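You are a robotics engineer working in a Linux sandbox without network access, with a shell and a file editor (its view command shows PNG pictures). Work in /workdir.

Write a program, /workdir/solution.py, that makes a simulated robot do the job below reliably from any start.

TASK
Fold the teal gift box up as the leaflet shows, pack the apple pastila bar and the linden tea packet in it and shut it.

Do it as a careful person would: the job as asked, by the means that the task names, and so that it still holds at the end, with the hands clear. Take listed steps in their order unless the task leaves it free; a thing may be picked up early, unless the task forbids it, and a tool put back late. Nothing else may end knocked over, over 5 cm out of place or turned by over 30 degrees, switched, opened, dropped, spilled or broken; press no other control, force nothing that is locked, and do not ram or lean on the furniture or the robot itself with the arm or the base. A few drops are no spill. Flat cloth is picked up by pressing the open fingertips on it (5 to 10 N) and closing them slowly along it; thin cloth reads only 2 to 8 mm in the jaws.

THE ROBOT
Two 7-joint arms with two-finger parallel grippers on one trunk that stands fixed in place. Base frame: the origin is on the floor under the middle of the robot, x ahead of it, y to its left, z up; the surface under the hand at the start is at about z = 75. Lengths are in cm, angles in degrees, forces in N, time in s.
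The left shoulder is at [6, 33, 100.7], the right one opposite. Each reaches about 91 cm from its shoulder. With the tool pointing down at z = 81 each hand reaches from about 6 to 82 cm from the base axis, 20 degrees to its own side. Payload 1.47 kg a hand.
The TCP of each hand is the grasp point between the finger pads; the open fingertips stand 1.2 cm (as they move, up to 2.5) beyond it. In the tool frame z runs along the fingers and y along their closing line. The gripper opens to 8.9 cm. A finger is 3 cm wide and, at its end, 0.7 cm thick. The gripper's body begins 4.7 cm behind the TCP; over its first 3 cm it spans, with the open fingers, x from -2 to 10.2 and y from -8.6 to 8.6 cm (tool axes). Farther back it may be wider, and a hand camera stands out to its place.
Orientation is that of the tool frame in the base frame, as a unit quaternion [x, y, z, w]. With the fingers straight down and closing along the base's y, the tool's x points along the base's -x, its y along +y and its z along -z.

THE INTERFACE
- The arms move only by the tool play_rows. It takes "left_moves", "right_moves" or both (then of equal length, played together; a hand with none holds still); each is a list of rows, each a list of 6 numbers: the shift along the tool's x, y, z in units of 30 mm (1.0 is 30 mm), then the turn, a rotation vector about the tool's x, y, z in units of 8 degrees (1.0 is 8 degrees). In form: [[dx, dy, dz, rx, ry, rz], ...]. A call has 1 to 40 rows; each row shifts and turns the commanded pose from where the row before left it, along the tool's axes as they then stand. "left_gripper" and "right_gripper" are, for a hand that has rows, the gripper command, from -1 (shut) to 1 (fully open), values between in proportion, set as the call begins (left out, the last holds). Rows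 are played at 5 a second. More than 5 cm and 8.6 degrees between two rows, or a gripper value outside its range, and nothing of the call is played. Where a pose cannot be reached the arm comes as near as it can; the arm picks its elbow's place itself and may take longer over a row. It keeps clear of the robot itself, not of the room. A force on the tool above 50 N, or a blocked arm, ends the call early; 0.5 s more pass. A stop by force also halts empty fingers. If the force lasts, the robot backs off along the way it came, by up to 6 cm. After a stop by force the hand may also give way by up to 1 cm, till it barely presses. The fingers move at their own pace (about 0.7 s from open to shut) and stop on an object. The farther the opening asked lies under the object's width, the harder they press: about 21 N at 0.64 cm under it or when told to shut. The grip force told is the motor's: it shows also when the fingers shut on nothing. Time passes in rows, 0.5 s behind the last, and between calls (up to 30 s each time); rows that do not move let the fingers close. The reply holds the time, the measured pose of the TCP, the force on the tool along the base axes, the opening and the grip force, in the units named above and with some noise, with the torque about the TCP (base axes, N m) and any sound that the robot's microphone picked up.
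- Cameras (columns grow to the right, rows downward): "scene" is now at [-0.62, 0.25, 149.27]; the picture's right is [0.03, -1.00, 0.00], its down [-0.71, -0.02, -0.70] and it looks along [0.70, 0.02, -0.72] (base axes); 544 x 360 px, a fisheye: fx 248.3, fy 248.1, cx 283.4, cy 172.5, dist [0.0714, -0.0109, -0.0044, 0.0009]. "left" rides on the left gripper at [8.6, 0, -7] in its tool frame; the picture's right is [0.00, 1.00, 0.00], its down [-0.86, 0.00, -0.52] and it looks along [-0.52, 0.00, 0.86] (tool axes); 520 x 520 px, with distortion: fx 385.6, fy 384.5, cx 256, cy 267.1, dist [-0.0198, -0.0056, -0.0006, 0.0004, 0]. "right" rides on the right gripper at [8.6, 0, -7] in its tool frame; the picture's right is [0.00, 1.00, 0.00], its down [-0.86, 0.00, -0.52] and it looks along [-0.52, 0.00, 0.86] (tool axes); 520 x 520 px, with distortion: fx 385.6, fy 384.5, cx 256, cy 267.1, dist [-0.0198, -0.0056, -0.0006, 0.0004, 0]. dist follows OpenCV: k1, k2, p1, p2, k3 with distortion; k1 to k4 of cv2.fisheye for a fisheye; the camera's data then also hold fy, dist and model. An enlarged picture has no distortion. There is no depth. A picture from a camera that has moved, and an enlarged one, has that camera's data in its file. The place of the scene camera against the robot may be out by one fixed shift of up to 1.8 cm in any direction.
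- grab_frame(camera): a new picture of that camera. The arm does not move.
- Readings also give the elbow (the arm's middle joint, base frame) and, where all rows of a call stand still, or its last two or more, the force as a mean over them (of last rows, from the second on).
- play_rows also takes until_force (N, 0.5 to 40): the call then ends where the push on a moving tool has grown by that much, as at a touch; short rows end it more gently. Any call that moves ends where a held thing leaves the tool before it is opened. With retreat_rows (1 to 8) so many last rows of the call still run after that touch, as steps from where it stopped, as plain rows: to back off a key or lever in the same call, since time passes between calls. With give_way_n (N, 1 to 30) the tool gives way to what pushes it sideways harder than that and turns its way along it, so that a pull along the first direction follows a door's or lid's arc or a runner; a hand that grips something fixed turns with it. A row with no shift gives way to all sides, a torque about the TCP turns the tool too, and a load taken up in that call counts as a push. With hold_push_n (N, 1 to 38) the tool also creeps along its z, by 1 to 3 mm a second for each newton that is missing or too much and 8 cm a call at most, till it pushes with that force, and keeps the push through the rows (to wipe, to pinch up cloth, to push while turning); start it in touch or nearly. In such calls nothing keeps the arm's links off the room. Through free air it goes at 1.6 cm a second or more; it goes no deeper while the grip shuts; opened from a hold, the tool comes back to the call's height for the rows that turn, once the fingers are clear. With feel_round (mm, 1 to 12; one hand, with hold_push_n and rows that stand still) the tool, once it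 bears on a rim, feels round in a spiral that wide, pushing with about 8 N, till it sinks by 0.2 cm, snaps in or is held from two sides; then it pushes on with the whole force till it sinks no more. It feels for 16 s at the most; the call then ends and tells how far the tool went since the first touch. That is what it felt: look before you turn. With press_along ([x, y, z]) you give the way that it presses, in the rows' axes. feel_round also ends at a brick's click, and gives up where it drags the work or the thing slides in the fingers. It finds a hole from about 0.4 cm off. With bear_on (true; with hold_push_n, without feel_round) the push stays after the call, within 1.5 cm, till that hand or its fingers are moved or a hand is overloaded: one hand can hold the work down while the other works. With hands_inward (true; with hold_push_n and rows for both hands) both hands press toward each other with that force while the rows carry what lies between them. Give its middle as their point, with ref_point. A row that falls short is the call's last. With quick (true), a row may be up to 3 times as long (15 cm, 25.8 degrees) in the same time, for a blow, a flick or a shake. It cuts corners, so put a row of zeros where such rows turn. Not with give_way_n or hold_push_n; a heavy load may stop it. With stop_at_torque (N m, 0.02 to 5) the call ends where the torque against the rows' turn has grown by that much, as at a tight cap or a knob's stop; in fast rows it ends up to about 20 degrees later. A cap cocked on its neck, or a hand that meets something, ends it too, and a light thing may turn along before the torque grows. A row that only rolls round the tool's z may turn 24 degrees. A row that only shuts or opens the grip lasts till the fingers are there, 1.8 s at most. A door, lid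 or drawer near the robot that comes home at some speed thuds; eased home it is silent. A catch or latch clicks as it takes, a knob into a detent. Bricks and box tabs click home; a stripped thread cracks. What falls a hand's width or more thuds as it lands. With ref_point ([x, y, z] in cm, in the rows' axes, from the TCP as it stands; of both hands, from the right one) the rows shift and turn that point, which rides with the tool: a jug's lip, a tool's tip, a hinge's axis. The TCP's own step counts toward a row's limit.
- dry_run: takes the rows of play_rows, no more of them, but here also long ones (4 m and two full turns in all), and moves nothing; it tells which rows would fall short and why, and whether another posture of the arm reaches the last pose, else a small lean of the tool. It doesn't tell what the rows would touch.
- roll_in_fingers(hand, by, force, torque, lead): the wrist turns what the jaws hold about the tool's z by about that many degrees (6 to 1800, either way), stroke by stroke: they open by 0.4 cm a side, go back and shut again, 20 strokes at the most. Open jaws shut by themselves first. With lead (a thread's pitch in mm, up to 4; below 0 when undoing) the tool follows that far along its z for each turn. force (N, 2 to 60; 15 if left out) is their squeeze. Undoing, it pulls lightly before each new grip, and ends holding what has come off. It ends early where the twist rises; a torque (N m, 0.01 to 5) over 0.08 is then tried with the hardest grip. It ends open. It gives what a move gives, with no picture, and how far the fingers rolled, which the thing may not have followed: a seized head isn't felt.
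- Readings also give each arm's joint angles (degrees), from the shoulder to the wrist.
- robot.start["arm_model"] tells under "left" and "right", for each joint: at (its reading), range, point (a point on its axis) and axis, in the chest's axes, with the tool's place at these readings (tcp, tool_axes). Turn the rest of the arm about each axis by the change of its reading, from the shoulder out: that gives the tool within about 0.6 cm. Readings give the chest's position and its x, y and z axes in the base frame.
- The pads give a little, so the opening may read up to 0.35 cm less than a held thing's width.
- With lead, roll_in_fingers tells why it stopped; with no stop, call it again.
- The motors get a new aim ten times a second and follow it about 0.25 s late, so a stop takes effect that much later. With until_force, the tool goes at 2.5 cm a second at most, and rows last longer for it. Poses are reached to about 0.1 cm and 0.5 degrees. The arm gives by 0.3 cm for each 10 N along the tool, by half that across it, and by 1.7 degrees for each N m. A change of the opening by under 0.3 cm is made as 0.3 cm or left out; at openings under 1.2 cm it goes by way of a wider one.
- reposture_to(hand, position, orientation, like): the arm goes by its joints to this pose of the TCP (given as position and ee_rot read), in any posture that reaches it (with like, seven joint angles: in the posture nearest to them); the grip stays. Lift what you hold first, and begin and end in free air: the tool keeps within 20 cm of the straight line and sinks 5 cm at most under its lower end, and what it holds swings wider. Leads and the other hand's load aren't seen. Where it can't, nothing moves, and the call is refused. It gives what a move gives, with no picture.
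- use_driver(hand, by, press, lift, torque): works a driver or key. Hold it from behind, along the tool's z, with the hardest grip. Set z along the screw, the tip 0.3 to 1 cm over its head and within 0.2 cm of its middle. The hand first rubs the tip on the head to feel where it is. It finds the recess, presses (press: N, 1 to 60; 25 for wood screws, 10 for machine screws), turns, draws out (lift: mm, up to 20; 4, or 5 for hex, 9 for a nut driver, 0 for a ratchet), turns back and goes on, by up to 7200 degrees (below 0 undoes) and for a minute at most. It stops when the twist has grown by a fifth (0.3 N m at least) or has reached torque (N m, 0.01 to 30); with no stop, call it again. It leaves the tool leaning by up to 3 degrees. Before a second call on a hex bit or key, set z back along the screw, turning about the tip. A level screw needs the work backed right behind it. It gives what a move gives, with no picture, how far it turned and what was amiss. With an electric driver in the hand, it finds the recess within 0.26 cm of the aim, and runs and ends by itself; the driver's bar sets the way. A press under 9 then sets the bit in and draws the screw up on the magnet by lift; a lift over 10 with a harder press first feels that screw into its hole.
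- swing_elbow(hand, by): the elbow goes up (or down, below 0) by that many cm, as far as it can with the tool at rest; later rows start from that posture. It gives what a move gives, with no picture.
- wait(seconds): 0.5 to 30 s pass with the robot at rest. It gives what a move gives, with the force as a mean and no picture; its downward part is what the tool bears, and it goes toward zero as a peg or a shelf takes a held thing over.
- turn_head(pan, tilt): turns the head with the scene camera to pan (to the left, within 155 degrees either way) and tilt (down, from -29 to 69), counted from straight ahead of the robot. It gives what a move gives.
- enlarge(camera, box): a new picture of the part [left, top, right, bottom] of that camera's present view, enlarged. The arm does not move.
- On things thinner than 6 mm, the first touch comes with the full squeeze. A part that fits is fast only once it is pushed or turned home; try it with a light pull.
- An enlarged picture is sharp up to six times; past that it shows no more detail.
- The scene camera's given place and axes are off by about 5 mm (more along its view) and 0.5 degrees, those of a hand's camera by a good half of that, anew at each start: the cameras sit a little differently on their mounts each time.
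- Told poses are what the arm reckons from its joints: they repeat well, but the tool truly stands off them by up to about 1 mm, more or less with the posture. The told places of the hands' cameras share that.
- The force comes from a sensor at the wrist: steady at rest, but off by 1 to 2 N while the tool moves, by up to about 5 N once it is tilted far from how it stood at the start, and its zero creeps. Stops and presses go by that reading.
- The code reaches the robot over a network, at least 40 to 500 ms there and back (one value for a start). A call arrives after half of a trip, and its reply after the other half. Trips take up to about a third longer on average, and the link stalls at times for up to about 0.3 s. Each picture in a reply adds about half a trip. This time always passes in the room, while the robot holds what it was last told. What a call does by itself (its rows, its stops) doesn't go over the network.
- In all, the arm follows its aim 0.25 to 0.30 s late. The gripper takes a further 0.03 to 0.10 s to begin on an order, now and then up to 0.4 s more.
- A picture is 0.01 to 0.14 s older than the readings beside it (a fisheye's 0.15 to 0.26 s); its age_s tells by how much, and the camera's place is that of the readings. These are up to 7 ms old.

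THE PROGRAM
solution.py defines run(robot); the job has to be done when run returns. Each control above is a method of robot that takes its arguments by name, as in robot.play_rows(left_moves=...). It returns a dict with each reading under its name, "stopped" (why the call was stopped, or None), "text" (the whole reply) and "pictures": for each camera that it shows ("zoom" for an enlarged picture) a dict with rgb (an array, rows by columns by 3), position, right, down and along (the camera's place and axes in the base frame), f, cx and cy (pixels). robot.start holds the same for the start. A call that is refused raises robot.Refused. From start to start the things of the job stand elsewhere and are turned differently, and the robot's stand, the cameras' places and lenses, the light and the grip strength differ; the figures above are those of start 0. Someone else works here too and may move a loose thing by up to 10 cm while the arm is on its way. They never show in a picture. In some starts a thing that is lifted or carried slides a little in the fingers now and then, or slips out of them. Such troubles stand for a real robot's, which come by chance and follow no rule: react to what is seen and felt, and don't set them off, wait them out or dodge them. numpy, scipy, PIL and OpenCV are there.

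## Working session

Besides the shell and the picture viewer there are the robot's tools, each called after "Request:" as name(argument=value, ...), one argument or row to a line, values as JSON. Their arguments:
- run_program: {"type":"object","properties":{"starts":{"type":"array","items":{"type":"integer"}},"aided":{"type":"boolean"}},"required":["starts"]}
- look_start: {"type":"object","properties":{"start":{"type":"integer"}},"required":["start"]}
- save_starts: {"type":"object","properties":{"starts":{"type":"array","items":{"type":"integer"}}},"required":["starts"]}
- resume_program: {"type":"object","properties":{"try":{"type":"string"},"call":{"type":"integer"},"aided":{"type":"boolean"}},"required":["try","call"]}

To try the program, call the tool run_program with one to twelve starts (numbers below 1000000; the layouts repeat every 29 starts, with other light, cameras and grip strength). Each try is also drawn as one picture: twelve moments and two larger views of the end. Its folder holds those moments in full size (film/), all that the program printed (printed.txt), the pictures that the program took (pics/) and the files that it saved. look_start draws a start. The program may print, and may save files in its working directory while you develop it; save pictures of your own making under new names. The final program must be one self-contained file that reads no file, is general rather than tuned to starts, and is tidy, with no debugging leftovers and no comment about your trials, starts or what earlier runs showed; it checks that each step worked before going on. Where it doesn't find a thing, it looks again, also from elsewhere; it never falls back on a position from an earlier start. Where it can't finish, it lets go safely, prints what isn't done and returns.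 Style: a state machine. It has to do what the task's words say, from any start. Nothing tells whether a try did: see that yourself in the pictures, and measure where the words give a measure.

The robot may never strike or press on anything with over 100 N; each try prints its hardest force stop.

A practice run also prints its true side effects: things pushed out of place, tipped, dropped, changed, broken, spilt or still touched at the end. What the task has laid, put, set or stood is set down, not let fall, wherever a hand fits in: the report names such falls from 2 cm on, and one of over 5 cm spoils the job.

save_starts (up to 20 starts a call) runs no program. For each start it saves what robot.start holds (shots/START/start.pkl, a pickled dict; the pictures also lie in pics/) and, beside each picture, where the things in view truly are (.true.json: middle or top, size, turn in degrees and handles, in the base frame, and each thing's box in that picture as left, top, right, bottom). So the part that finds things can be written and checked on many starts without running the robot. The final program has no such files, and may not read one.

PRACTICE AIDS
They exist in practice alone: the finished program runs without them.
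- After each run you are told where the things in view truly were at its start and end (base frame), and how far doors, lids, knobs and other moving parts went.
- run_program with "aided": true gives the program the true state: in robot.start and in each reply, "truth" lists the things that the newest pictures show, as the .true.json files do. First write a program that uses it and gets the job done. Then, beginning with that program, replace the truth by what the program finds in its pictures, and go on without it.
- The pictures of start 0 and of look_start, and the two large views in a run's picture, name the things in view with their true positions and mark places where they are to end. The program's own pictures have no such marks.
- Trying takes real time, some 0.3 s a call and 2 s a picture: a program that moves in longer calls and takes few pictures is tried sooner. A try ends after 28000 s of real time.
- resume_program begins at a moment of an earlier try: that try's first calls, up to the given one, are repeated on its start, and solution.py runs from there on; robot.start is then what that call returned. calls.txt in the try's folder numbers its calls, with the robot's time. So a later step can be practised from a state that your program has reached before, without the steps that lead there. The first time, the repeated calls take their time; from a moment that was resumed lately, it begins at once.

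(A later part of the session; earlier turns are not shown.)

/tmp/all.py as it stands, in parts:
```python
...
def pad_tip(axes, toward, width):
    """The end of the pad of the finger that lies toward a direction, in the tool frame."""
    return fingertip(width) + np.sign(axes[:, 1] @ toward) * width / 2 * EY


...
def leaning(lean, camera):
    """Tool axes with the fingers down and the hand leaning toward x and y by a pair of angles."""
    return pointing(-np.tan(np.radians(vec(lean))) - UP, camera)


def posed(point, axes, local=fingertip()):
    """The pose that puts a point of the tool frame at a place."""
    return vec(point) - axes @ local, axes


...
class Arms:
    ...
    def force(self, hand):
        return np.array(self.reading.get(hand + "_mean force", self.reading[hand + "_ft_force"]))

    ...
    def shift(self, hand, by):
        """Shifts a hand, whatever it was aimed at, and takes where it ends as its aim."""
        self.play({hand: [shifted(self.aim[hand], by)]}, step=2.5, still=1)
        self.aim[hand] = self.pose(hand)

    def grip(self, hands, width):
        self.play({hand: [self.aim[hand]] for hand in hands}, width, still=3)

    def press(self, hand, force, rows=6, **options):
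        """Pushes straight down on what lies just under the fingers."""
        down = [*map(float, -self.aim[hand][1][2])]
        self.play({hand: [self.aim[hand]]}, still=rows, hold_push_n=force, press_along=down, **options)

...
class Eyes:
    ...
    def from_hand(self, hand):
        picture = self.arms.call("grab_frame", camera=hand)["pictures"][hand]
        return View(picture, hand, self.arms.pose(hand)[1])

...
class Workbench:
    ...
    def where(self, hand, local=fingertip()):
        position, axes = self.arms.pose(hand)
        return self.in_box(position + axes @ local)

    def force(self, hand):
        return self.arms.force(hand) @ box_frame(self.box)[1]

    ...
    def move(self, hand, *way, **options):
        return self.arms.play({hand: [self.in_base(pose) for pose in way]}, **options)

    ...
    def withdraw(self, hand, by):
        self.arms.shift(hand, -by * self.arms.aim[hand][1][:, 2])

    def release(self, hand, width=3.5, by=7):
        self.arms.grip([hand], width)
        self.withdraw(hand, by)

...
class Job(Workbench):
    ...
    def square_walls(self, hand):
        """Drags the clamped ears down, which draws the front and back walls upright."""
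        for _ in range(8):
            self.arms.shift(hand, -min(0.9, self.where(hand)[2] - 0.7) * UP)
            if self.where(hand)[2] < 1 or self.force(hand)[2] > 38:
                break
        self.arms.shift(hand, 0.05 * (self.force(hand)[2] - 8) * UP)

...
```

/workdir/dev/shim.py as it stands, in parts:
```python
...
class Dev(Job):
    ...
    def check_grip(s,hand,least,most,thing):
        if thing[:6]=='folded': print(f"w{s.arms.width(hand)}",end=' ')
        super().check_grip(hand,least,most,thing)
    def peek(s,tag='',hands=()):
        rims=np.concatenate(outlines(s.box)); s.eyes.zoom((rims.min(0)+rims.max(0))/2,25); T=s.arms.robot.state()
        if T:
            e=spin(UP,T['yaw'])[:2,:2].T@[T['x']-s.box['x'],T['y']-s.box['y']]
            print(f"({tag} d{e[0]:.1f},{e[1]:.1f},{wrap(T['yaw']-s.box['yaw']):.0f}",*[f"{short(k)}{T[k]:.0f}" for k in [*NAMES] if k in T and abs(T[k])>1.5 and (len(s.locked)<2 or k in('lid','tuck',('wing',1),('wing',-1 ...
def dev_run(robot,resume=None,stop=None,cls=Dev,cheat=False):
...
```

```bash
cd /workdir; ls runs/111_start34/pics | tr '\n' ' '; ls runs/111_start34/film; cat dev/mont.py; sed -n 1,80p dev/ov.py
```

```text
000_left.json 000_left.png 000_right.json 000_right.png 000_scene.json 000_scene.png 005_scene.json 005_scene.png 006_zoom.json 006_zoom.png 007_zoom.json 007_zoom.png 010_right.json 010_right.png 012_right.json 012_right.png 015_right.json 015_right.png 017_zoom.json 017_zoom.png 019_scene.json 019_scene.png 020_zoom.json 020_zoom.png 021_zoom.json 021_zoom.png 022_scene.json 022_scene.png 024_right.json 024_right.png 038_zoom.json 038_zoom.png 039_scene.json 039_scene.png 041_left.json 041_left.png 055_zoom.json 055_zoom.png 057_zoom.json 057_zoom.png 061_zoom.json 061_zoom.png 082_zoom.json 082_zoom.png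 093_zoom.json 093_zoom.png 095_zoom.json 095_zoom.png 103_zoom.json 103_zoom.png 105_zoom.json 105_zoom.png 110_zoom.json 110_zoom.png 114_zoom.json 114_zoom.png 128_zoom.json 128_zoom.png 141_zoom.json 141_zoom.png 142_zoom.json 142_zoom.png 143_scene.json 143_scene.png 144_zoom.json 144_zoom.png 145_scene.json 145_scene.png 147_zoom.json 147_zoom.png 151_zoom.json 151_zoom.png 162_zoom.json 162_zoom.png 175_zoom.json 175_zoom.png 177_zoom.json 177_zoom.png 180_zoom.json 180_zoom.png 186_zoom.json 186_zoom.png 189_zoom.json 189_zoom.png 193_zoom.json 193_zoom.png 210_zoom.json 210_zoom.png 211_left.json 211_left.png 213_zoom.json 213_zoom.png 217_zoom.json 217_zoom.png 234_zoom.json 234_zoom.png 235_right.json 235_right.png 238_zoom.json 238_zoom.png 241_zoom.json 241_zoom.png 294_zoom.json 294_zoom.png 295_zoom.json 295_zoom.png 296_scene.json 296_scene.png 297_zoom.json 297_zoom.png 298_scene.json 298_scene.png 301_zoom.json 301_zoom.png 304_zoom.json 304_zoom.png 354_zoom.json 354_zoom.png 355_zoom.json 355_zoom.png 356_scene.json 356_scene.png 357_zoom.json 357_zoom.png 358_scene.json 358_scene.png 360_zoom.json 360_zoom.png 363_zoom.json 363_zoom.png 368_zoom.json 368_zoom.png 371_zoom.json 371_zoom.png 374_zoom.json 374_zoom.png 426_zoom.json 426_zoom.png 427_zoom.json 427_zoom.png 428_scene.json 428_scene.png 429_zoom.json 429_zoom.png 430_scene.json 430_scene.png 433_zoom.json 433_zoom.png 436_zoom.json 436_zoom.png 486_zoom.json 486_zoom.png 487_zoom.json 487_zoom.png 488_scene.json 488_scene.png 489_zoom.json 489_zoom.png 490_scene.json 490_scene.png 492_zoom.json 492_zoom.png 495_zoom.json 495_zoom.png 500_zoom.json 500_zoom.png 503_zoom.json 503_zoom.png 506_zoom.json 506_zoom.png 556_zoom.json 556_zoom.png 557_zoom.json 557_zoom.png 558_scene.json 558_scene.png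 559_zoom.json 559_zoom.png 560_scene.json 560_scene.png 563_zoom.json 563_zoom.png 566_zoom.json 566_zoom.png 00_0s.png
01_37s.png
02_97s.png
03_167s.png
04_254s.png
05_375s.png
06_569s.png
07_670s.png
08_762s.png
09_869s.png
10_1047s.png
11_1193s.png
import sys,glob
from PIL import Image,ImageDraw
# mont.py cols size files...
cols=int(sys.argv[1]); sz=int(sys.argv[2]); fs=sys.argv[3:]
ims=[Image.open(f).convert('RGB') for f in fs]
h=max(int(sz*i.size[1]/i.size[0]) for i in ims)
W=Image.new('RGB',(cols*sz,h*((len(ims)+cols-1)//cols)))
for k,(i,f) in enumerate(zip(ims,fs)):
    i=i.resize((sz,int(sz*i.size[1]/i.size[0])),Image.LANCZOS); ImageDraw.Draw(i).text((3,3),f.split('/')[-1][:-4],fill=(255,255,0))
    W.paste(i,((k%cols)*sz,(k//cols)*h))
W.save('/workdir/pics/m.png')
import sys,json,glob,time; sys.path.insert(0,'/workdir/dev')
from shim import *
def overlay(v,st,S=1.5):
    e=Edges(v,st).search(.4); im=cv2.resize(np.uint8(v.rgb[...,::-1]),None,fx=S,fy=S,interpolation=cv2.INTER_CUBIC)
    for p,f,g,u in zip(e.pixels,e.found,e.gap,e.unhidden):
        cv2.circle(im,tuple(int(round((c+.5)*S-.5)) for c in p),2,(0,255,0) if f and abs(g)<.2*e.scale else (0,0,255) if u else (255,0,255),-1)
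    return im
def looks(run): return {l[0]:l for l in pickle.load(open(glob.glob(f'/workdir/runs/{run}/looks.pkl')[0],'rb'))}
def sheet(ims,cols=3,size=500):
    ims=[cv2.resize(i,(size,size),interpolation=cv2.INTER_AREA) for i in ims]; ims+=[np.zeros_like(ims[0])]*(-len(ims)%cols)
    cv2.imwrite('/workdir/pics/m.png',np.vstack([np.hstack(ims[i:i+cols]) for i in range(0,len(ims),cols)]))
if __name__=='__main__':
    ims=[]
    for a in sys.argv[1:]:
        run,ns=a.split(':'); L=looks(run)
        for n in ns.split(','): l=L[int(n)]; ims.append(overlay(View(l[1]),l[4]))
    sheet(ims,min(3,len(ims)))
```

View /workdir/runs/111_start34/film.png

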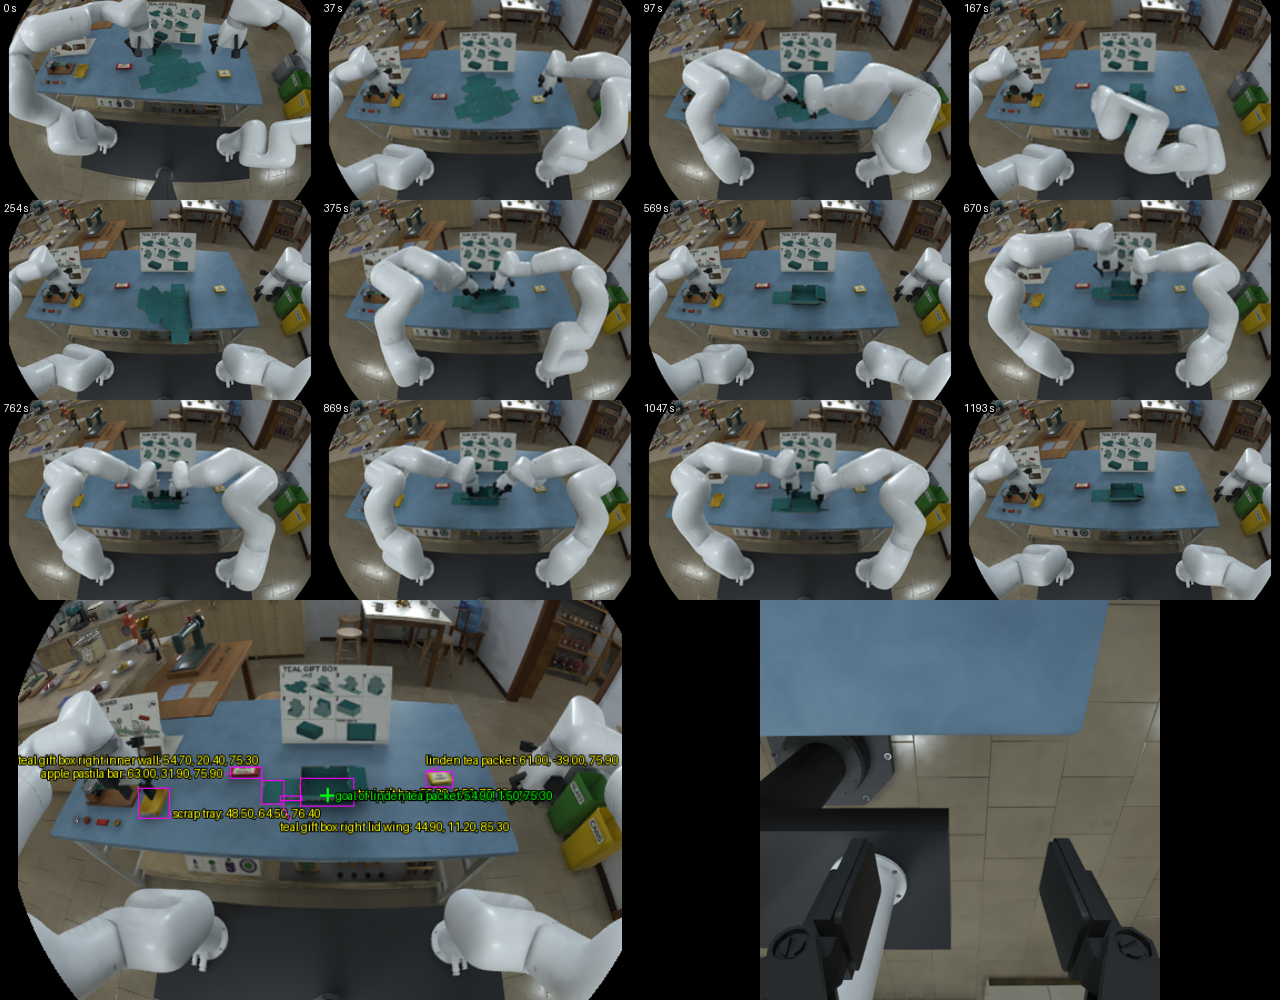

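```bash
cd /workdir; cat > solution.py <<'EOF'
import sys; sys.path.insert(0,'/workdir/dev')
from shim import *
class D(Dev):
    on=False
    def roll_side_in(s,side):
        hand, out = HAND[side], side * EX
        def astride(x, z, lean, width=3.5):
            axes = leaning(lean * out, -EY)
            return posed(x * out + z * UP, axes, pad_tip(axes, out, width))
        H=[hand,HAND[-side]]
        def pk(t): print(); s.peek(t,H); print('w',s.arms.width(hand),end=' ')
        s.move(hand, astride(21, 5, 52), width=3.5, still=2); pk('pre')
        s.move(hand, astride(17, 4.6, 52), astride(12, 5.3, 52), step=1.5)
        s.move(hand, astride(10, 5.6, 52), astride(9.2, 5.6, 45), astride(9.1, 5.5, 30), astride(9.1, 4.5, 28), step=0.4, turn=3, still=2); pk('4.5')
        s.square_walls(HAND[-side]); pk('sq')
        s.move(hand, astride(9.1, 3.1, 26), step=0.4, turn=3, still=2); pk('3.1')
        s.move(hand, astride(9.1, 2.2, 10), astride(9.05, 1, 0), step=0.4, turn=3, still=2); pk('1')
        s.release(HAND[-side], 3, 8); pk('rel')
        for width in (2.4, 1.5, 0):
            s.move(hand, astride(9.05, 1, 0, max(width, 1)), width=width, step=0.3, still=4); pk(f'w{width}')
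        s.arms.press(hand, 30); pk('drag')
        s.arms.shift(hand, 0.03 * (s.force(hand)[2] - 10) * UP)
        s.arms.grip([hand],3); pk('open')
        s.withdraw(hand,7); pk('up')
        raise Stop
def run(robot): dev_run(robot,resume='111_start34/job_196*',cls=D)
EOF
```

```text
(no output)
```

Request:
resume_program(
  try="runs/111_start34",
  call=196,
  aided=true,
)

```text
start 34: the program ran to its end; ended at 527 s after 44 calls; force stops 0; side effects: none; picture: runs/112_start34/film.png
truly, at the start (base frame, cm): teal gift box middle [49.0, -1.4, 75.1], turned -69.0 degrees; apple pastila bar middle [53.2, 32.0, 75.9], turned -88.0 degrees; teal gift box inside top [49.4, -1.3, 75.3], turned -69.0 degrees; linden tea packet middle [51.8, -35.9, 75.9], turned 99.0 degrees; teal gift box left wall top middle [43.3, 13.0, 75.1], turned to 0.0 degrees (shut 90.0, open 0.0); teal gift box left outer wall middle [44.6, 9.8, 75.1], turned to -0.0 degrees (shut 90.0, open 0.0); teal gift box left inner wall middle [42.1, 16.2, 75.1], turned to 0.0 degrees (shut 90.0, open 0.0); teal gift box left back ear middle [52.9, 11.8, 75.1], turned to 0.0 degrees (shut 90.0, open 0.0); teal gift box left front ear middle [37.2, 5.7, 75.1], turned to -0.0 degrees (shut 90.0, open 0.0); teal gift box left lid wing middle [61.1, 14.1, 75.1], turned to 0.0 degrees (shut 90.0, open 0.0); teal gift box back wall middle [57.0, 1.7, 75.1], turned to -0.0 degrees (shut 90.0, open 0.0); teal gift box front wall middle [41.1, -4.5, 75.1], turned to 0.0 degrees (shut 90.0, open 0.0); teal gift box lid middle [64.8, 4.8, 75.1], turned to -0.0 degrees (shut 90.0, open 0.0); teal gift box right front ear middle [45.1, -14.6, 75.1], turned to -0.0 degrees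 (shut 90.0, open 0.0); teal gift box right wall top middle [54.7, -15.8, 75.1], turned to 0.0 degrees (shut 90.0, open 0.0); teal gift box right inner wall middle [55.9, -19.0, 75.1], turned to 0.0 degrees (shut 90.0, open 0.0)
truly, at the end (base frame, cm): teal gift box middle [50.9, -0.1, 75.1], turned 90.0 degrees; apple pastila bar middle [63.0, 31.9, 75.9], turned -88.0 degrees; teal gift box inside top [50.5, -0.1, 75.3], turned 90.0 degrees; linden tea packet middle [61.0, -39.0, 75.9], turned 99.0 degrees; teal gift box left wall top middle [50.9, -8.7, 81.5], turned to 79.9 degrees (shut 90.0, open 0.0); teal gift box left inner wall middle [50.9, -8.3, 78.5], turned to 99.3 degrees (shut 90.0, open 0.0); teal gift box left outer wall middle [50.9, -9.0, 78.3], turned to 89.6 degrees (shut 90.0, open 0.0); teal gift box left back ear middle [47.7, -8.6, 78.3], turned to 89.5 degrees (shut 90.0, open 0.0); teal gift box left front ear middle [53.9, -8.7, 78.1], turned to 89.5 degrees (shut 90.0, open 0.0); teal gift box right back ear middle [47.8, 8.5, 78.3], turned to 86.2 degrees (shut 90.0, open 0.0); teal gift box right front ear middle [54.0, 8.4, 78.1], turned to 88.9 degrees (shut 90.0, open 0.0); teal gift box right lid wing middle [42.6, 9.9, 85.9], turned to 0.3 degrees (shut 90.0, open 0.0); teal gift box left lid wing middle [42.5, -10.1, 85.9], turned to 0.1 degrees (shut 90.0, open 0.0); teal gift box right outer wall middle [51.0, 11.9, 75.2], turned to 0.0 degrees (shut 90.0, open 0.0); teal gift box lid middle [42.5, -0.1, 85.9], turned to -29.1 degrees (shut 90.0, open 0.0); teal gift box back wall middle [45.4, -0.1, 78.3], turned to 87.8 degrees (shut 90.0, open 0.0)
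truly, parts that move: teal gift box left wall top turns from 90 (shut) to 0 (open) degrees: 0 at the start, 0 to 98.9 on the way, 79.9 at the end; teal gift box left outer wall turns from 90 (shut) to 0 (open) degrees: -0 at the start, -0 to 90.4 on the way, 89.6 at the end; teal gift box left inner wall turns from 90 (shut) to 0 (open) degrees: 0 at the start, 0 to 110.3 on the way, 99.3 at the end; teal gift box left back ear turns from 90 (shut) to 0 (open) degrees: 0 at the start, -13.4 to 156.2 on the way, 89.5 at the end; teal gift box left front ear turns from 90 (shut) to 0 (open) degrees: -0 at the start, -34.2 to 152.5 on the way, 89.5 at the end; teal gift box left lid wing turns from 90 (shut) to 0 (open) degrees: 0 at the start, 0 to 0.1 on the way, 0.1 at the end; teal gift box back wall turns from 90 (shut) to 0 (open) degrees: -0 at the start, -0.2 to 141.4 on the way, 87.8 at the end; teal gift box front wall turns from 90 (shut) to 0 (open) degrees: 0 at the start, 0 to 150 on the way, 90.5 at the end

#196 lock_sides F89 B72 L-28: 
(pre d-0.0,0.1,0 F88 B70 Rfe90 Rbe90 Lfe87 Lo47 Lt24  r[-1.  1.  2.] l[ 1. -0. -1.]) w 3.53 
(4.5 d0.0,0.1,0 F88 B70 Rfe91 Rbe91 Lfe89 Lbe98 Lo89 Lt69 Li21  r[-1.  1.  5.] l[ 2. -0. -1.]) w 3.55 
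(sq d-0.3,0.0,0 F91 B91 Rfe90 Rbe90 Lfe90 Lbe90 Lo90 Lt73 Li17  r[-1.  1.  4.] l[ 1. -5. 10.]) w 3.53 
(3.1 d-0.3,0.0,0 F91 B91 Rfe90 Rbe90 Lfe90 Lbe90 Lo90 Lt98 Li20  r[-1.  1.  4.] l[ 1. -4. 10.]) w 3.53 
(1 d-0.3,0.0,0 F91 B91 Rfe90 Rbe90 Lfe90 Lbe90 Lo90 Lt99 Li54  r[1. 0. 1.] l[ 1. -4. 10.]) w 3.53 
(rel d-0.4,0.1,1 F91 B91 Rfe89 Rbe86 Lfe90 Lbe90 Lo90 Lt98 Li52  r[-0. -0.  1.] l[ 1. -0. -0.]) w 3.55 
(w2.4 d-0.4,0.0,0 F91 B86 Rfe89 Rbe86 Lfe90 Lbe89 Lo89 Lt97 Li64  r[-0. -0.  0.] l[ 1. -0. -0.]) w 2.59 
(w1.5 d-0.5,0.0,0 F91 B82 Rfe89 Rbe86 Lfe89 Lbe89 Lo89 Lt80 Li89  r[ 0. -0.  2.] l[ 1. -0. -0.]) w 1.97 
(w0 d-0.3,0.1,0 F90 B82 Rfe89 Rbe86 Lfe90 Lbe90 Lo90 Lt70 Li110  r[0. 0. 3.] l[ 1. -0. -0.]) w 0.91 
(drag d-0.2,-0.0,0 F90 B82 Rfe89 Rbe86 Lfe90 Lbe90 Lo90 Lt79 Li101  r[-5.  8. 24.] l[ 1. -0. -0.]) w 0.91 [236 heard click, click] 
(open d-0.2,0.0,0 F90 B88 Rfe89 Rbe86 Lfe90 Lbe90 Lo90 Lt80 Li99  r[-0. -0.  0.] l[ 1. -0. -1.]) w 3.05 
(up d-0.2,0.0,0 B88 lid-29 Rfe89 Rbe86 Lfe90 Lbe90 Lo90 Lt80 Li99  r[-0. -0. -0.] l[ 1. -0. -1.]) w 3.05 real 248s
```

```bash
cd /workdir; ls runs/112_start34/pics | tr '\n' ' '; f=$(ls runs/112_start34/pics/*zoom.png | tail -12 | head -9); python3 - $f <<'EOF'
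import sys,cv2,numpy as np
ims=[]
for f in sys.argv[1:]:
    i=cv2.imread(f); h,w=i.shape[:2]
    c=i[int(h*.25):int(h*.75),int(w*.45):int(w*.95)]
    c=cv2.resize(c,(450,450),interpolation=cv2.INTER_CUBIC); c=np.uint8(255*(c/255.)**.6); cv2.putText(c,f[-12:-4],(3,15),0,.5,(0,255,255)); ims.append(c)
cv2.imwrite('pics/m.png',np.vstack([np.hstack(ims[i:i+3]) for i in (0,3,6)]))
EOF
```

```text
237_right.json 237_right.png 240_zoom.json 240_zoom.png 243_zoom.json 243_zoom.png 253_zoom.json 253_zoom.png 256_zoom.json 256_zoom.png 263_zoom.json 263_zoom.png 265_zoom.json 265_zoom.png 267_zoom.json 267_zoom.png 270_zoom.json 270_zoom.png 272_zoom.json 272_zoom.png 274_zoom.json 274_zoom.png 276_zoom.json 276_zoom.png 279_zoom.json 279_zoom.png 282_zoom.json 282_zoom.png 284_zoom.json 284_zoom.png 
```

View /workdir/pics/m.png

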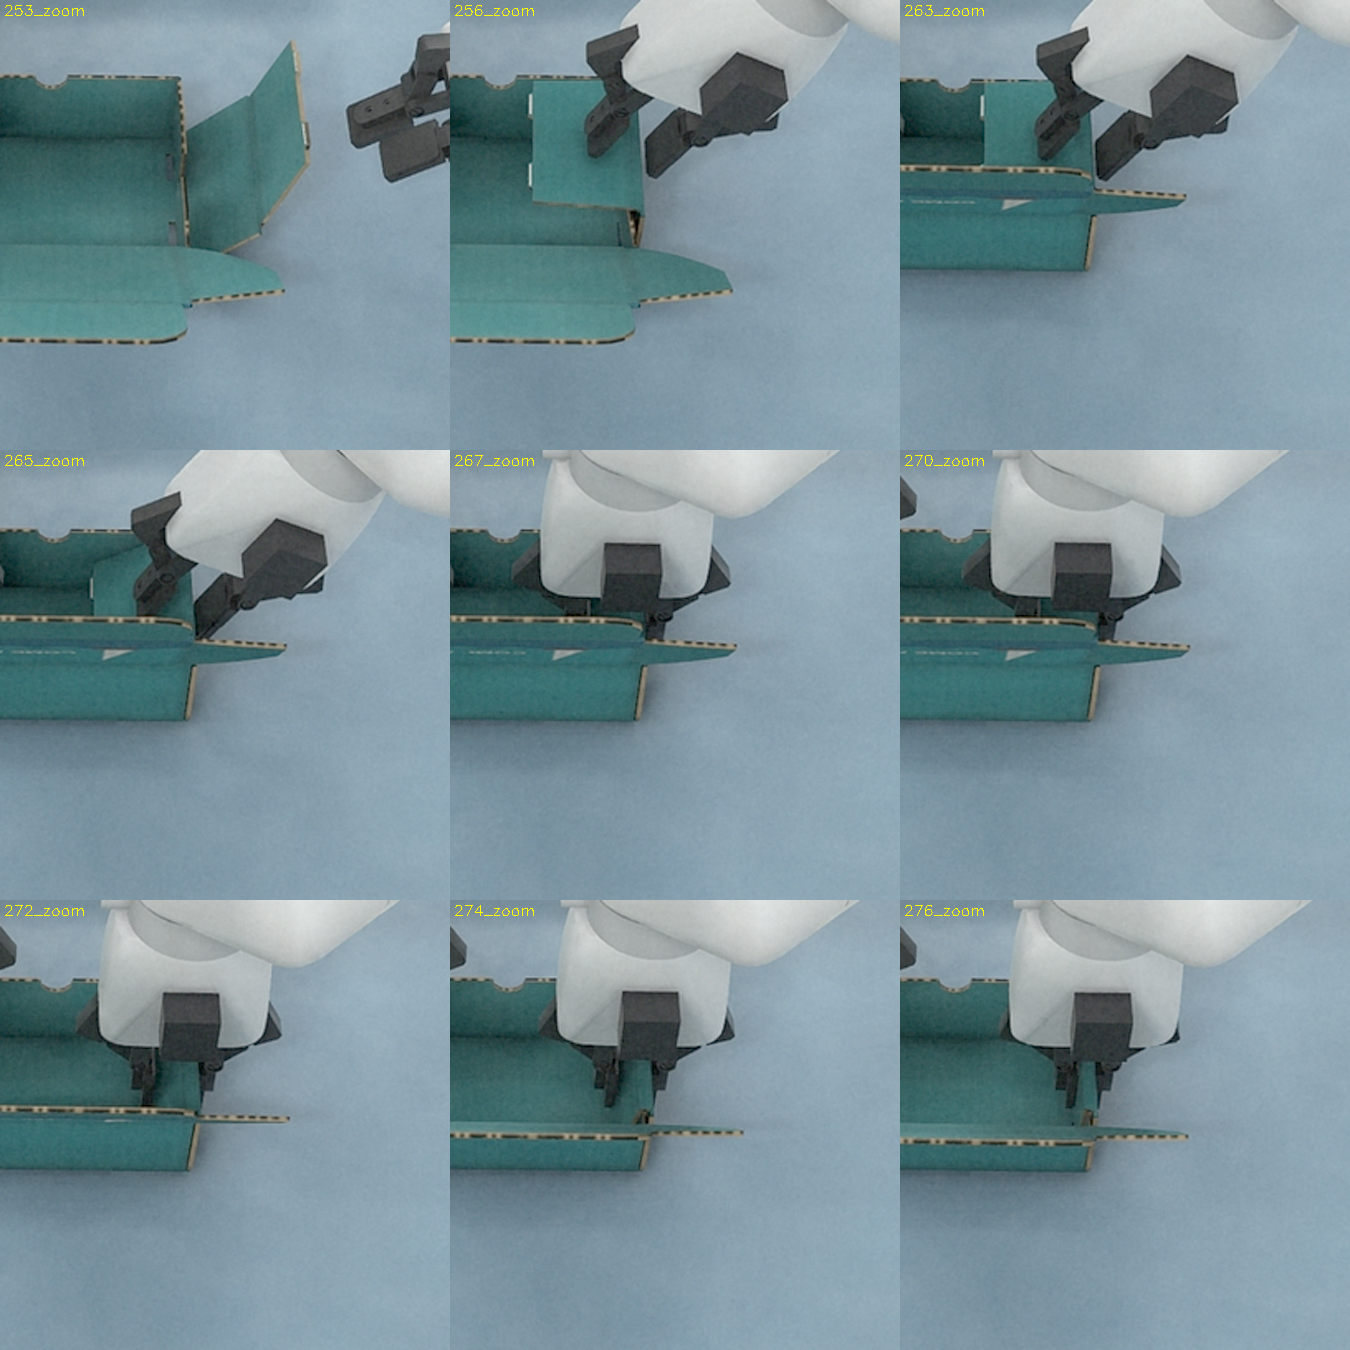

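```bash
cd /workdir; cat > dev/side_exp.py <<'EOF'
import sys; sys.path.insert(0,'/workdir/dev')
from shim import *
class D(Dev):
    def pk(s,t,hand):
        print(); s.peek(t,[hand,HAND[-SIDE[hand]]]); s.eyes.from_hand(hand); print('w',s.arms.width(hand),end=' ')
    def square_walls(s,hand):
        for _ in range(10):
            stroke=min(0.9, s.where(hand)[2]-0.7, 0.035*(44-s.force(hand)[2]))
            s.arms.shift(hand, -stroke*UP); print(f'z{s.where(hand)[2]:.2f} f{s.force(hand)[2]:.0f}',end=' ')
            if s.where(hand)[2] < 1 or s.force(hand)[2] > 38: break
        s.pk('dragged',HAND[-SIDE[hand]])
        for k in range(3):
            s.arms.shift(hand, (0.04*max(0,s.force(hand)[2])+0.15)*UP); s.pk(f'lift z{s.where(hand)[2]:.2f}',HAND[-SIDE[hand]])
            if s.force(hand)[2]<1 and k: break
    def roll_side_in(s,side):
        hand, out = HAND[side], side * EX
        def astride(x, z, lean, width=3.5):
            axes = leaning(lean * out, -EY)
            return posed(x * out + z * UP, axes, pad_tip(axes, out, width))
        def pk(t): s.pk(t,hand)
        o=dict(step=0.4, turn=3, still=2)
        s.move(hand, astride(21, 5, 52), width=3.5, still=2); pk('pre')
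        s.move(hand, astride(17, 5.2, 52), astride(12.5, 6.6, 52), step=1.5)
        s.move(hand, astride(10.7, 6.6, 52), **o); pk('10.7')
        s.move(hand, astride(9.3, 6.1, 48), **o); pk('9.3')
        s.move(hand, astride(9.1, 5.3, 42), astride(9.1, 4.0, 42), **o); pk('4.0')
        if not s.locked: s.square_walls(HAND[-side])
        s.move(hand, astride(9.1, 2.8, 40), **o); pk('2.8')
        s.move(hand, astride(9.1, 2.4, 25), **o); pk('2.4')
        s.move(hand, astride(9.1, 1.9, 10), astride(9.05, 1, 0), **o); pk('1')
        s.release(HAND[-side], 3, 8)
        for width in (2.4, 1.5, 0):
            s.move(hand, astride(9.05, 1, 0, max(width, 1)), width=width, step=0.3, still=4)
        pk('shut')
        s.arms.press(hand, 30); pk('drag')
        s.arms.shift(hand, 0.03 * (s.force(hand)[2] - 10) * UP)
        s.release(hand,3,7); pk('up')
        raise Stop
def run(robot): dev_run(robot,resume='111_start34/job_196*',cls=D)
EOF
cp dev/side_exp.py solution.py
```

```text
(no output)
```

Request:
resume_program(
  try="runs/111_start34",
  call=196,
  aided=true,
)

```text
start 34: the program ran to its end; ended at 550 s after 67 calls; force stops 0; side effects: gift left side is still touched; gift left roll is still touched; gift left inner is still touched; picture: runs/113_start34/film.png
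truly, at the start (base frame, cm): teal gift box middle [49.0, -1.4, 75.1], turned -69.0 degrees; apple pastila bar middle [53.2, 32.0, 75.9], turned -88.0 degrees; teal gift box inside top [49.4, -1.3, 75.3], turned -69.0 degrees; linden tea packet middle [51.8, -35.9, 75.9], turned 99.0 degrees; teal gift box left wall top middle [43.3, 13.0, 75.1], turned to 0.0 degrees (shut 90.0, open 0.0); teal gift box left outer wall middle [44.6, 9.8, 75.1], turned to -0.0 degrees (shut 90.0, open 0.0); teal gift box left inner wall middle [42.1, 16.2, 75.1], turned to 0.0 degrees (shut 90.0, open 0.0); teal gift box left back ear middle [52.9, 11.8, 75.1], turned to 0.0 degrees (shut 90.0, open 0.0); teal gift box left front ear middle [37.2, 5.7, 75.1], turned to -0.0 degrees (shut 90.0, open 0.0); teal gift box left lid wing middle [61.1, 14.1, 75.1], turned to 0.0 degrees (shut 90.0, open 0.0); teal gift box back wall middle [57.0, 1.7, 75.1], turned to -0.0 degrees (shut 90.0, open 0.0); teal gift box front wall middle [41.1, -4.5, 75.1], turned to 0.0 degrees (shut 90.0, open 0.0); teal gift box lid middle [64.8, 4.8, 75.1], turned to -0.0 degrees (shut 90.0, open 0.0); teal gift box right front ear middle [45.1, -14.6, 75.1], turned to -0.0 degrees (shut 90.0, open 0.0); teal gift box right wall top middle [54.7, -15.8, 75.1], turned to 0.0 degrees (shut 90.0, open 0.0); teal gift box right inner wall middle [55.9, -19.0, 75.1], turned to 0.0 degrees (shut 90.0, open 0.0)
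truly, at the end (base frame, cm): teal gift box middle [50.4, -0.5, 80.8], turned 90.0 degrees; apple pastila bar middle [63.0, 31.9, 75.9], turned -88.0 degrees; teal gift box inside top [50.0, -0.5, 81.0], turned 90.0 degrees; linden tea packet middle [61.0, -39.0, 75.9], turned 99.0 degrees; teal gift box left outer wall middle [50.5, -9.4, 83.8], turned to 90.1 degrees (shut 90.0, open 0.0); teal gift box left inner wall middle [50.5, -7.0, 84.3], turned to 48.5 degrees (shut 90.0, open 0.0); teal gift box left wall top middle [50.5, -9.1, 86.9], turned to 98.1 degrees (shut 90.0, open 0.0); teal gift box left front ear middle [53.4, -9.1, 83.6], turned to 89.6 degrees (shut 90.0, open 0.0); teal gift box left back ear middle [47.5, -9.1, 83.7], turned to 89.6 degrees (shut 90.0, open 0.0); teal gift box right front ear middle [53.4, 7.9, 83.9], turned to 89.9 degrees (shut 90.0, open 0.0); teal gift box right back ear middle [47.5, 8.1, 84.0], turned to 86.4 degrees (shut 90.0, open 0.0); teal gift box right outer wall middle [50.4, 11.5, 81.0], turned to -0.2 degrees (shut 90.0, open 0.0); teal gift box right wall top middle [50.4, 15.0, 81.1], turned to 0.3 degrees (shut 90.0, open 0.0); teal gift box front wall middle [55.8, -0.6, 83.9], turned to 91.1 degrees (shut 90.0, open 0.0); teal gift box back wall middle [45.1, -0.6, 84.1], turned to 91.1 degrees (shut 90.0, open 0.0); teal gift box right lid wing middle [42.8, 9.3, 92.0], turned to 0.3 degrees (shut 90.0, open 0.0)
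truly, parts that move: teal gift box left wall top turns from 90 (shut) to 0 (open) degrees: 0 at the start, 0 to 99.4 on the way, 98.1 at the end; teal gift box left outer wall turns from 90 (shut) to 0 (open) degrees: -0 at the start, -0 to 90.4 on the way, 90.1 at the end; teal gift box left inner wall turns from 90 (shut) to 0 (open) degrees: 0 at the start, 0 to 55.3 on the way, 48.5 at the end; teal gift box left back ear turns from 90 (shut) to 0 (open) degrees: 0 at the start, 0 to 96.8 on the way, 89.6 at the end; teal gift box left front ear turns from 90 (shut) to 0 (open) degrees: -0 at the start, -0 to 90.1 on the way, 89.6 at the end; teal gift box left lid wing turns from 90 (shut) to 0 (open) degrees: 0 at the start, 0 to 0.1 on the way, 0.1 at the end; teal gift box back wall turns from 90 (shut) to 0 (open) degrees: -0 at the start, -0 to 92.4 on the way, 91.1 at the end; teal gift box front wall turns from 90 (shut) to 0 (open) degrees: 0 at the start, 0 to 92.6 on the way, 91.1 at the end

#196 lock_sides F89 B72 L-28: 
(pre d-0.1,0.1,0 F88 B70 Rfe90 Rbe90 Lfe87 Lo47 Lt26  r[-1.  1.  2.] l[ 1. -1. -1.]) w 3.53 
(10.7 d-0.1,0.1,0 F88 B70 Rfe90 Rbe90 Lfe89 Lbe90 Lo82 Lt29 Li2  r[-2.  1.  2.] l[ 1. -0. -1.]) w 3.53 
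(9.3 d-0.1,0.1,0 F88 B70 Rfe90 Rbe90 Lfe89 Lbe90 Lo88 Lt36 Li4  r[-2.  1.  2.] l[ 1. -1. -1.]) w 3.53 
(4.0 d-0.1,0.1,0 F88 B70 Rfe90 Rbe90 Lfe89 Lbe93 Lo87 Lt70 Li15  r[-0.  1.  6.] l[ 1. -0. -1.]) w 3.55 z2.94 f15 z2.05 f13 z1.84 f25 z1.32 f28 z0.99 f31 
(dragged d-0.2,-0.0,-0 F93 B92 Rfe91 Rbe91 Lfe89 Lbe90 Lo87 Lt75 Li11  r[-1. -0.  4.] l[ 6.  4. 31.]) w 3.53 
(lift z0.98 d-0.2,0.1,0 F92 B92 Rfe90 Rbe90 Lfe89 Lbe90 Lo87 Lt76 Li10  r[-1.  2.  4.] l[ 1. -5.  6.]) w 3.55 
(lift z1.01 d-0.2,0.3,1 F92 B92 Rfe89 Rbe89 Lfe89 Lbe90 Lo87 Lt77 Li10  r[-1.  2.  4.] l[ 0. -3.  2.]) w 3.53 
(lift z0.99 d-0.2,0.4,2 F92 B92 Rfe89 Rbe89 Lfe89 Lbe90 Lo88 Lt77 Li9  r[-1.  2.  4.] l[ 0. -2. -0.]) w 3.53 
(2.8 d-0.1,0.3,2 F92 B92 Rfe89 Rbe88 Lfe89 Lbe90 Lo87 Lt81 Li12  r[-7.  8. 23.] l[ 2. -2. -1.]) w 3.77 
(2.4 d-0.0,0.3,2 F92 B92 Rfe89 Rbe88 Lfe89 Lbe90 Lo87 Lt81 Li12  r[-2. 12. 40.] l[ 3. -4. -1.]) w 4.63 [245 stop: left tool] 
(1 d0.3,0.2,2 F91 B91 Rfe90 Rbe90 Lfe90 Lbe90 Lo90 Lt99 Li33  r[-4. -0. 14.] l[ 4. -1.  1.]) w 4.15 
(shut d0.1,0.2,1 F91 B91 Rfe90 Rbe86 Lfe90 Lbe90 Lo90 Lt99 Li54 t9 r[ 0. -3. 11.] l[ 1. -0. -0.]) w 3.89 
(drag d0.1,0.2,1 F91 B91 Rfe90 Rbe86 Lfe90 Lbe90 Lo90 Lt99 Li55 t7 r[-1.  4. 27.] l[ 1. -0. -1.]) w 3.96 
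(up d-0.7,0.6,0 F91 B91 Rfe90 Rbe86 Lfe90 Lbe90 Lo90 Lt98 Li48 t1 r[-0. -1. -1.] l[ 0. -1. -0.]) w 3.89 real 366s
```

```bash
cd /workdir; python3 dev/mont.py 4 340 $(ls runs/113_start34/pics/*_right.png | sed -n '2,13p')
```

```text
(no output)
```

View /workdir/pics/m.png

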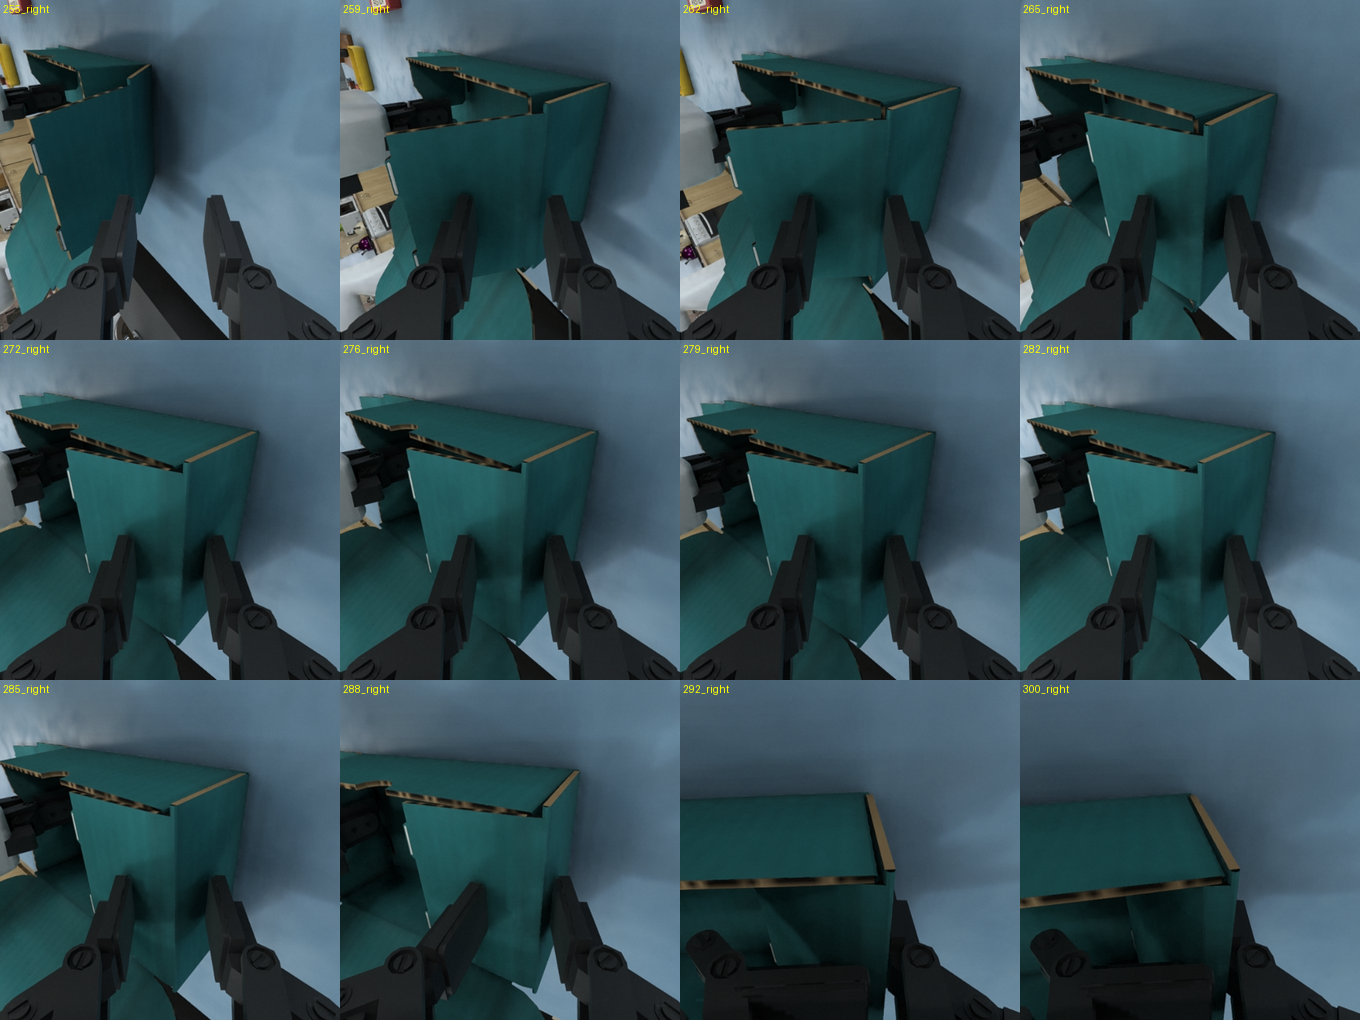

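```bash
cd /workdir; cat > dev/side_exp.py <<'EOF'
import sys; sys.path.insert(0,'/workdir/dev')
from shim import *
class D(Dev):
    def pk(s,t,hand):
        print(); s.peek(t,[hand,HAND[-SIDE[hand]]]); s.eyes.from_hand(hand); print('w',s.arms.width(hand),end=' ')
    def square_walls(s,hand):
        for _ in range(10):
            stroke=min(0.7, s.where(hand)[2]-0.7, 0.035*(44-s.force(hand)[2]))
            s.arms.shift(hand, -stroke*UP); print(f'z{s.where(hand)[2]:.2f} f{s.force(hand)[2]:.0f}',end=' ')
            if s.where(hand)[2] < 1.3 or s.force(hand)[2] > 36: break
        s.arms.shift(hand, 0.05 * (s.force(hand)[2] - 8) * UP)
    def roll_side_in(s,side):
        hand, out = HAND[side], side * EX
        def astride(x, z, lean, width=3.5):
            axes = leaning(lean * out, -EY)
            return posed(x * out + z * UP, axes, pad_tip(axes, out, width))
        def pk(t): s.pk(t,hand)
        o=dict(step=0.4, turn=3, still=2)
        s.move(hand, astride(21, 5, 52), width=3.5, still=2)
        s.move(hand, astride(17, 5.2, 52), astride(12.5, 6.6, 52), step=1.5)
        s.move(hand, astride(10.7, 6.6, 52), astride(9.2, 6, 48), astride(8.85, 5.2, 42), astride(8.85, 3.4, 42), **o); pk('3.4')
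        if not s.locked: s.square_walls(HAND[-side]); pk('sq')
        s.move(hand, astride(8.85, 4.2, 48, 2.5), width=2.5, **o); pk('V0')
        s.move(hand, astride(8.85, 3, 48, 2.5), **o); pk('V')
        s.move(hand, astride(8.95, 2.6, 38), width=3.5, **o); pk('2.6')
        s.move(hand, astride(9, 2.2, 25), astride(9.1, 1.7, 10), astride(9.05, 1, 0), **o); pk('1')
        s.check_grip(hand, 3, 3.75, "side wall")
        s.release(HAND[-side], 3, 8)
        for width in (2.4, 1.5, 0):
            s.move(hand, astride(9.05, 1, 0, max(width, 1)), width=width, step=0.3, still=4)
        pk('shut')
        s.check_grip(hand, 0.7, 1.3, "folded side wall")
        s.arms.press(hand, 30); pk('drag')
        s.arms.shift(hand, 0.03 * (s.force(hand)[2] - 10) * UP)
        s.release(hand,3,7)
def run(robot): dev_run(robot,resume='111_start34/job_196*',cls=D,stop='pack')
EOF
cp dev/side_exp.py solution.py
```

```text
(no output)
```

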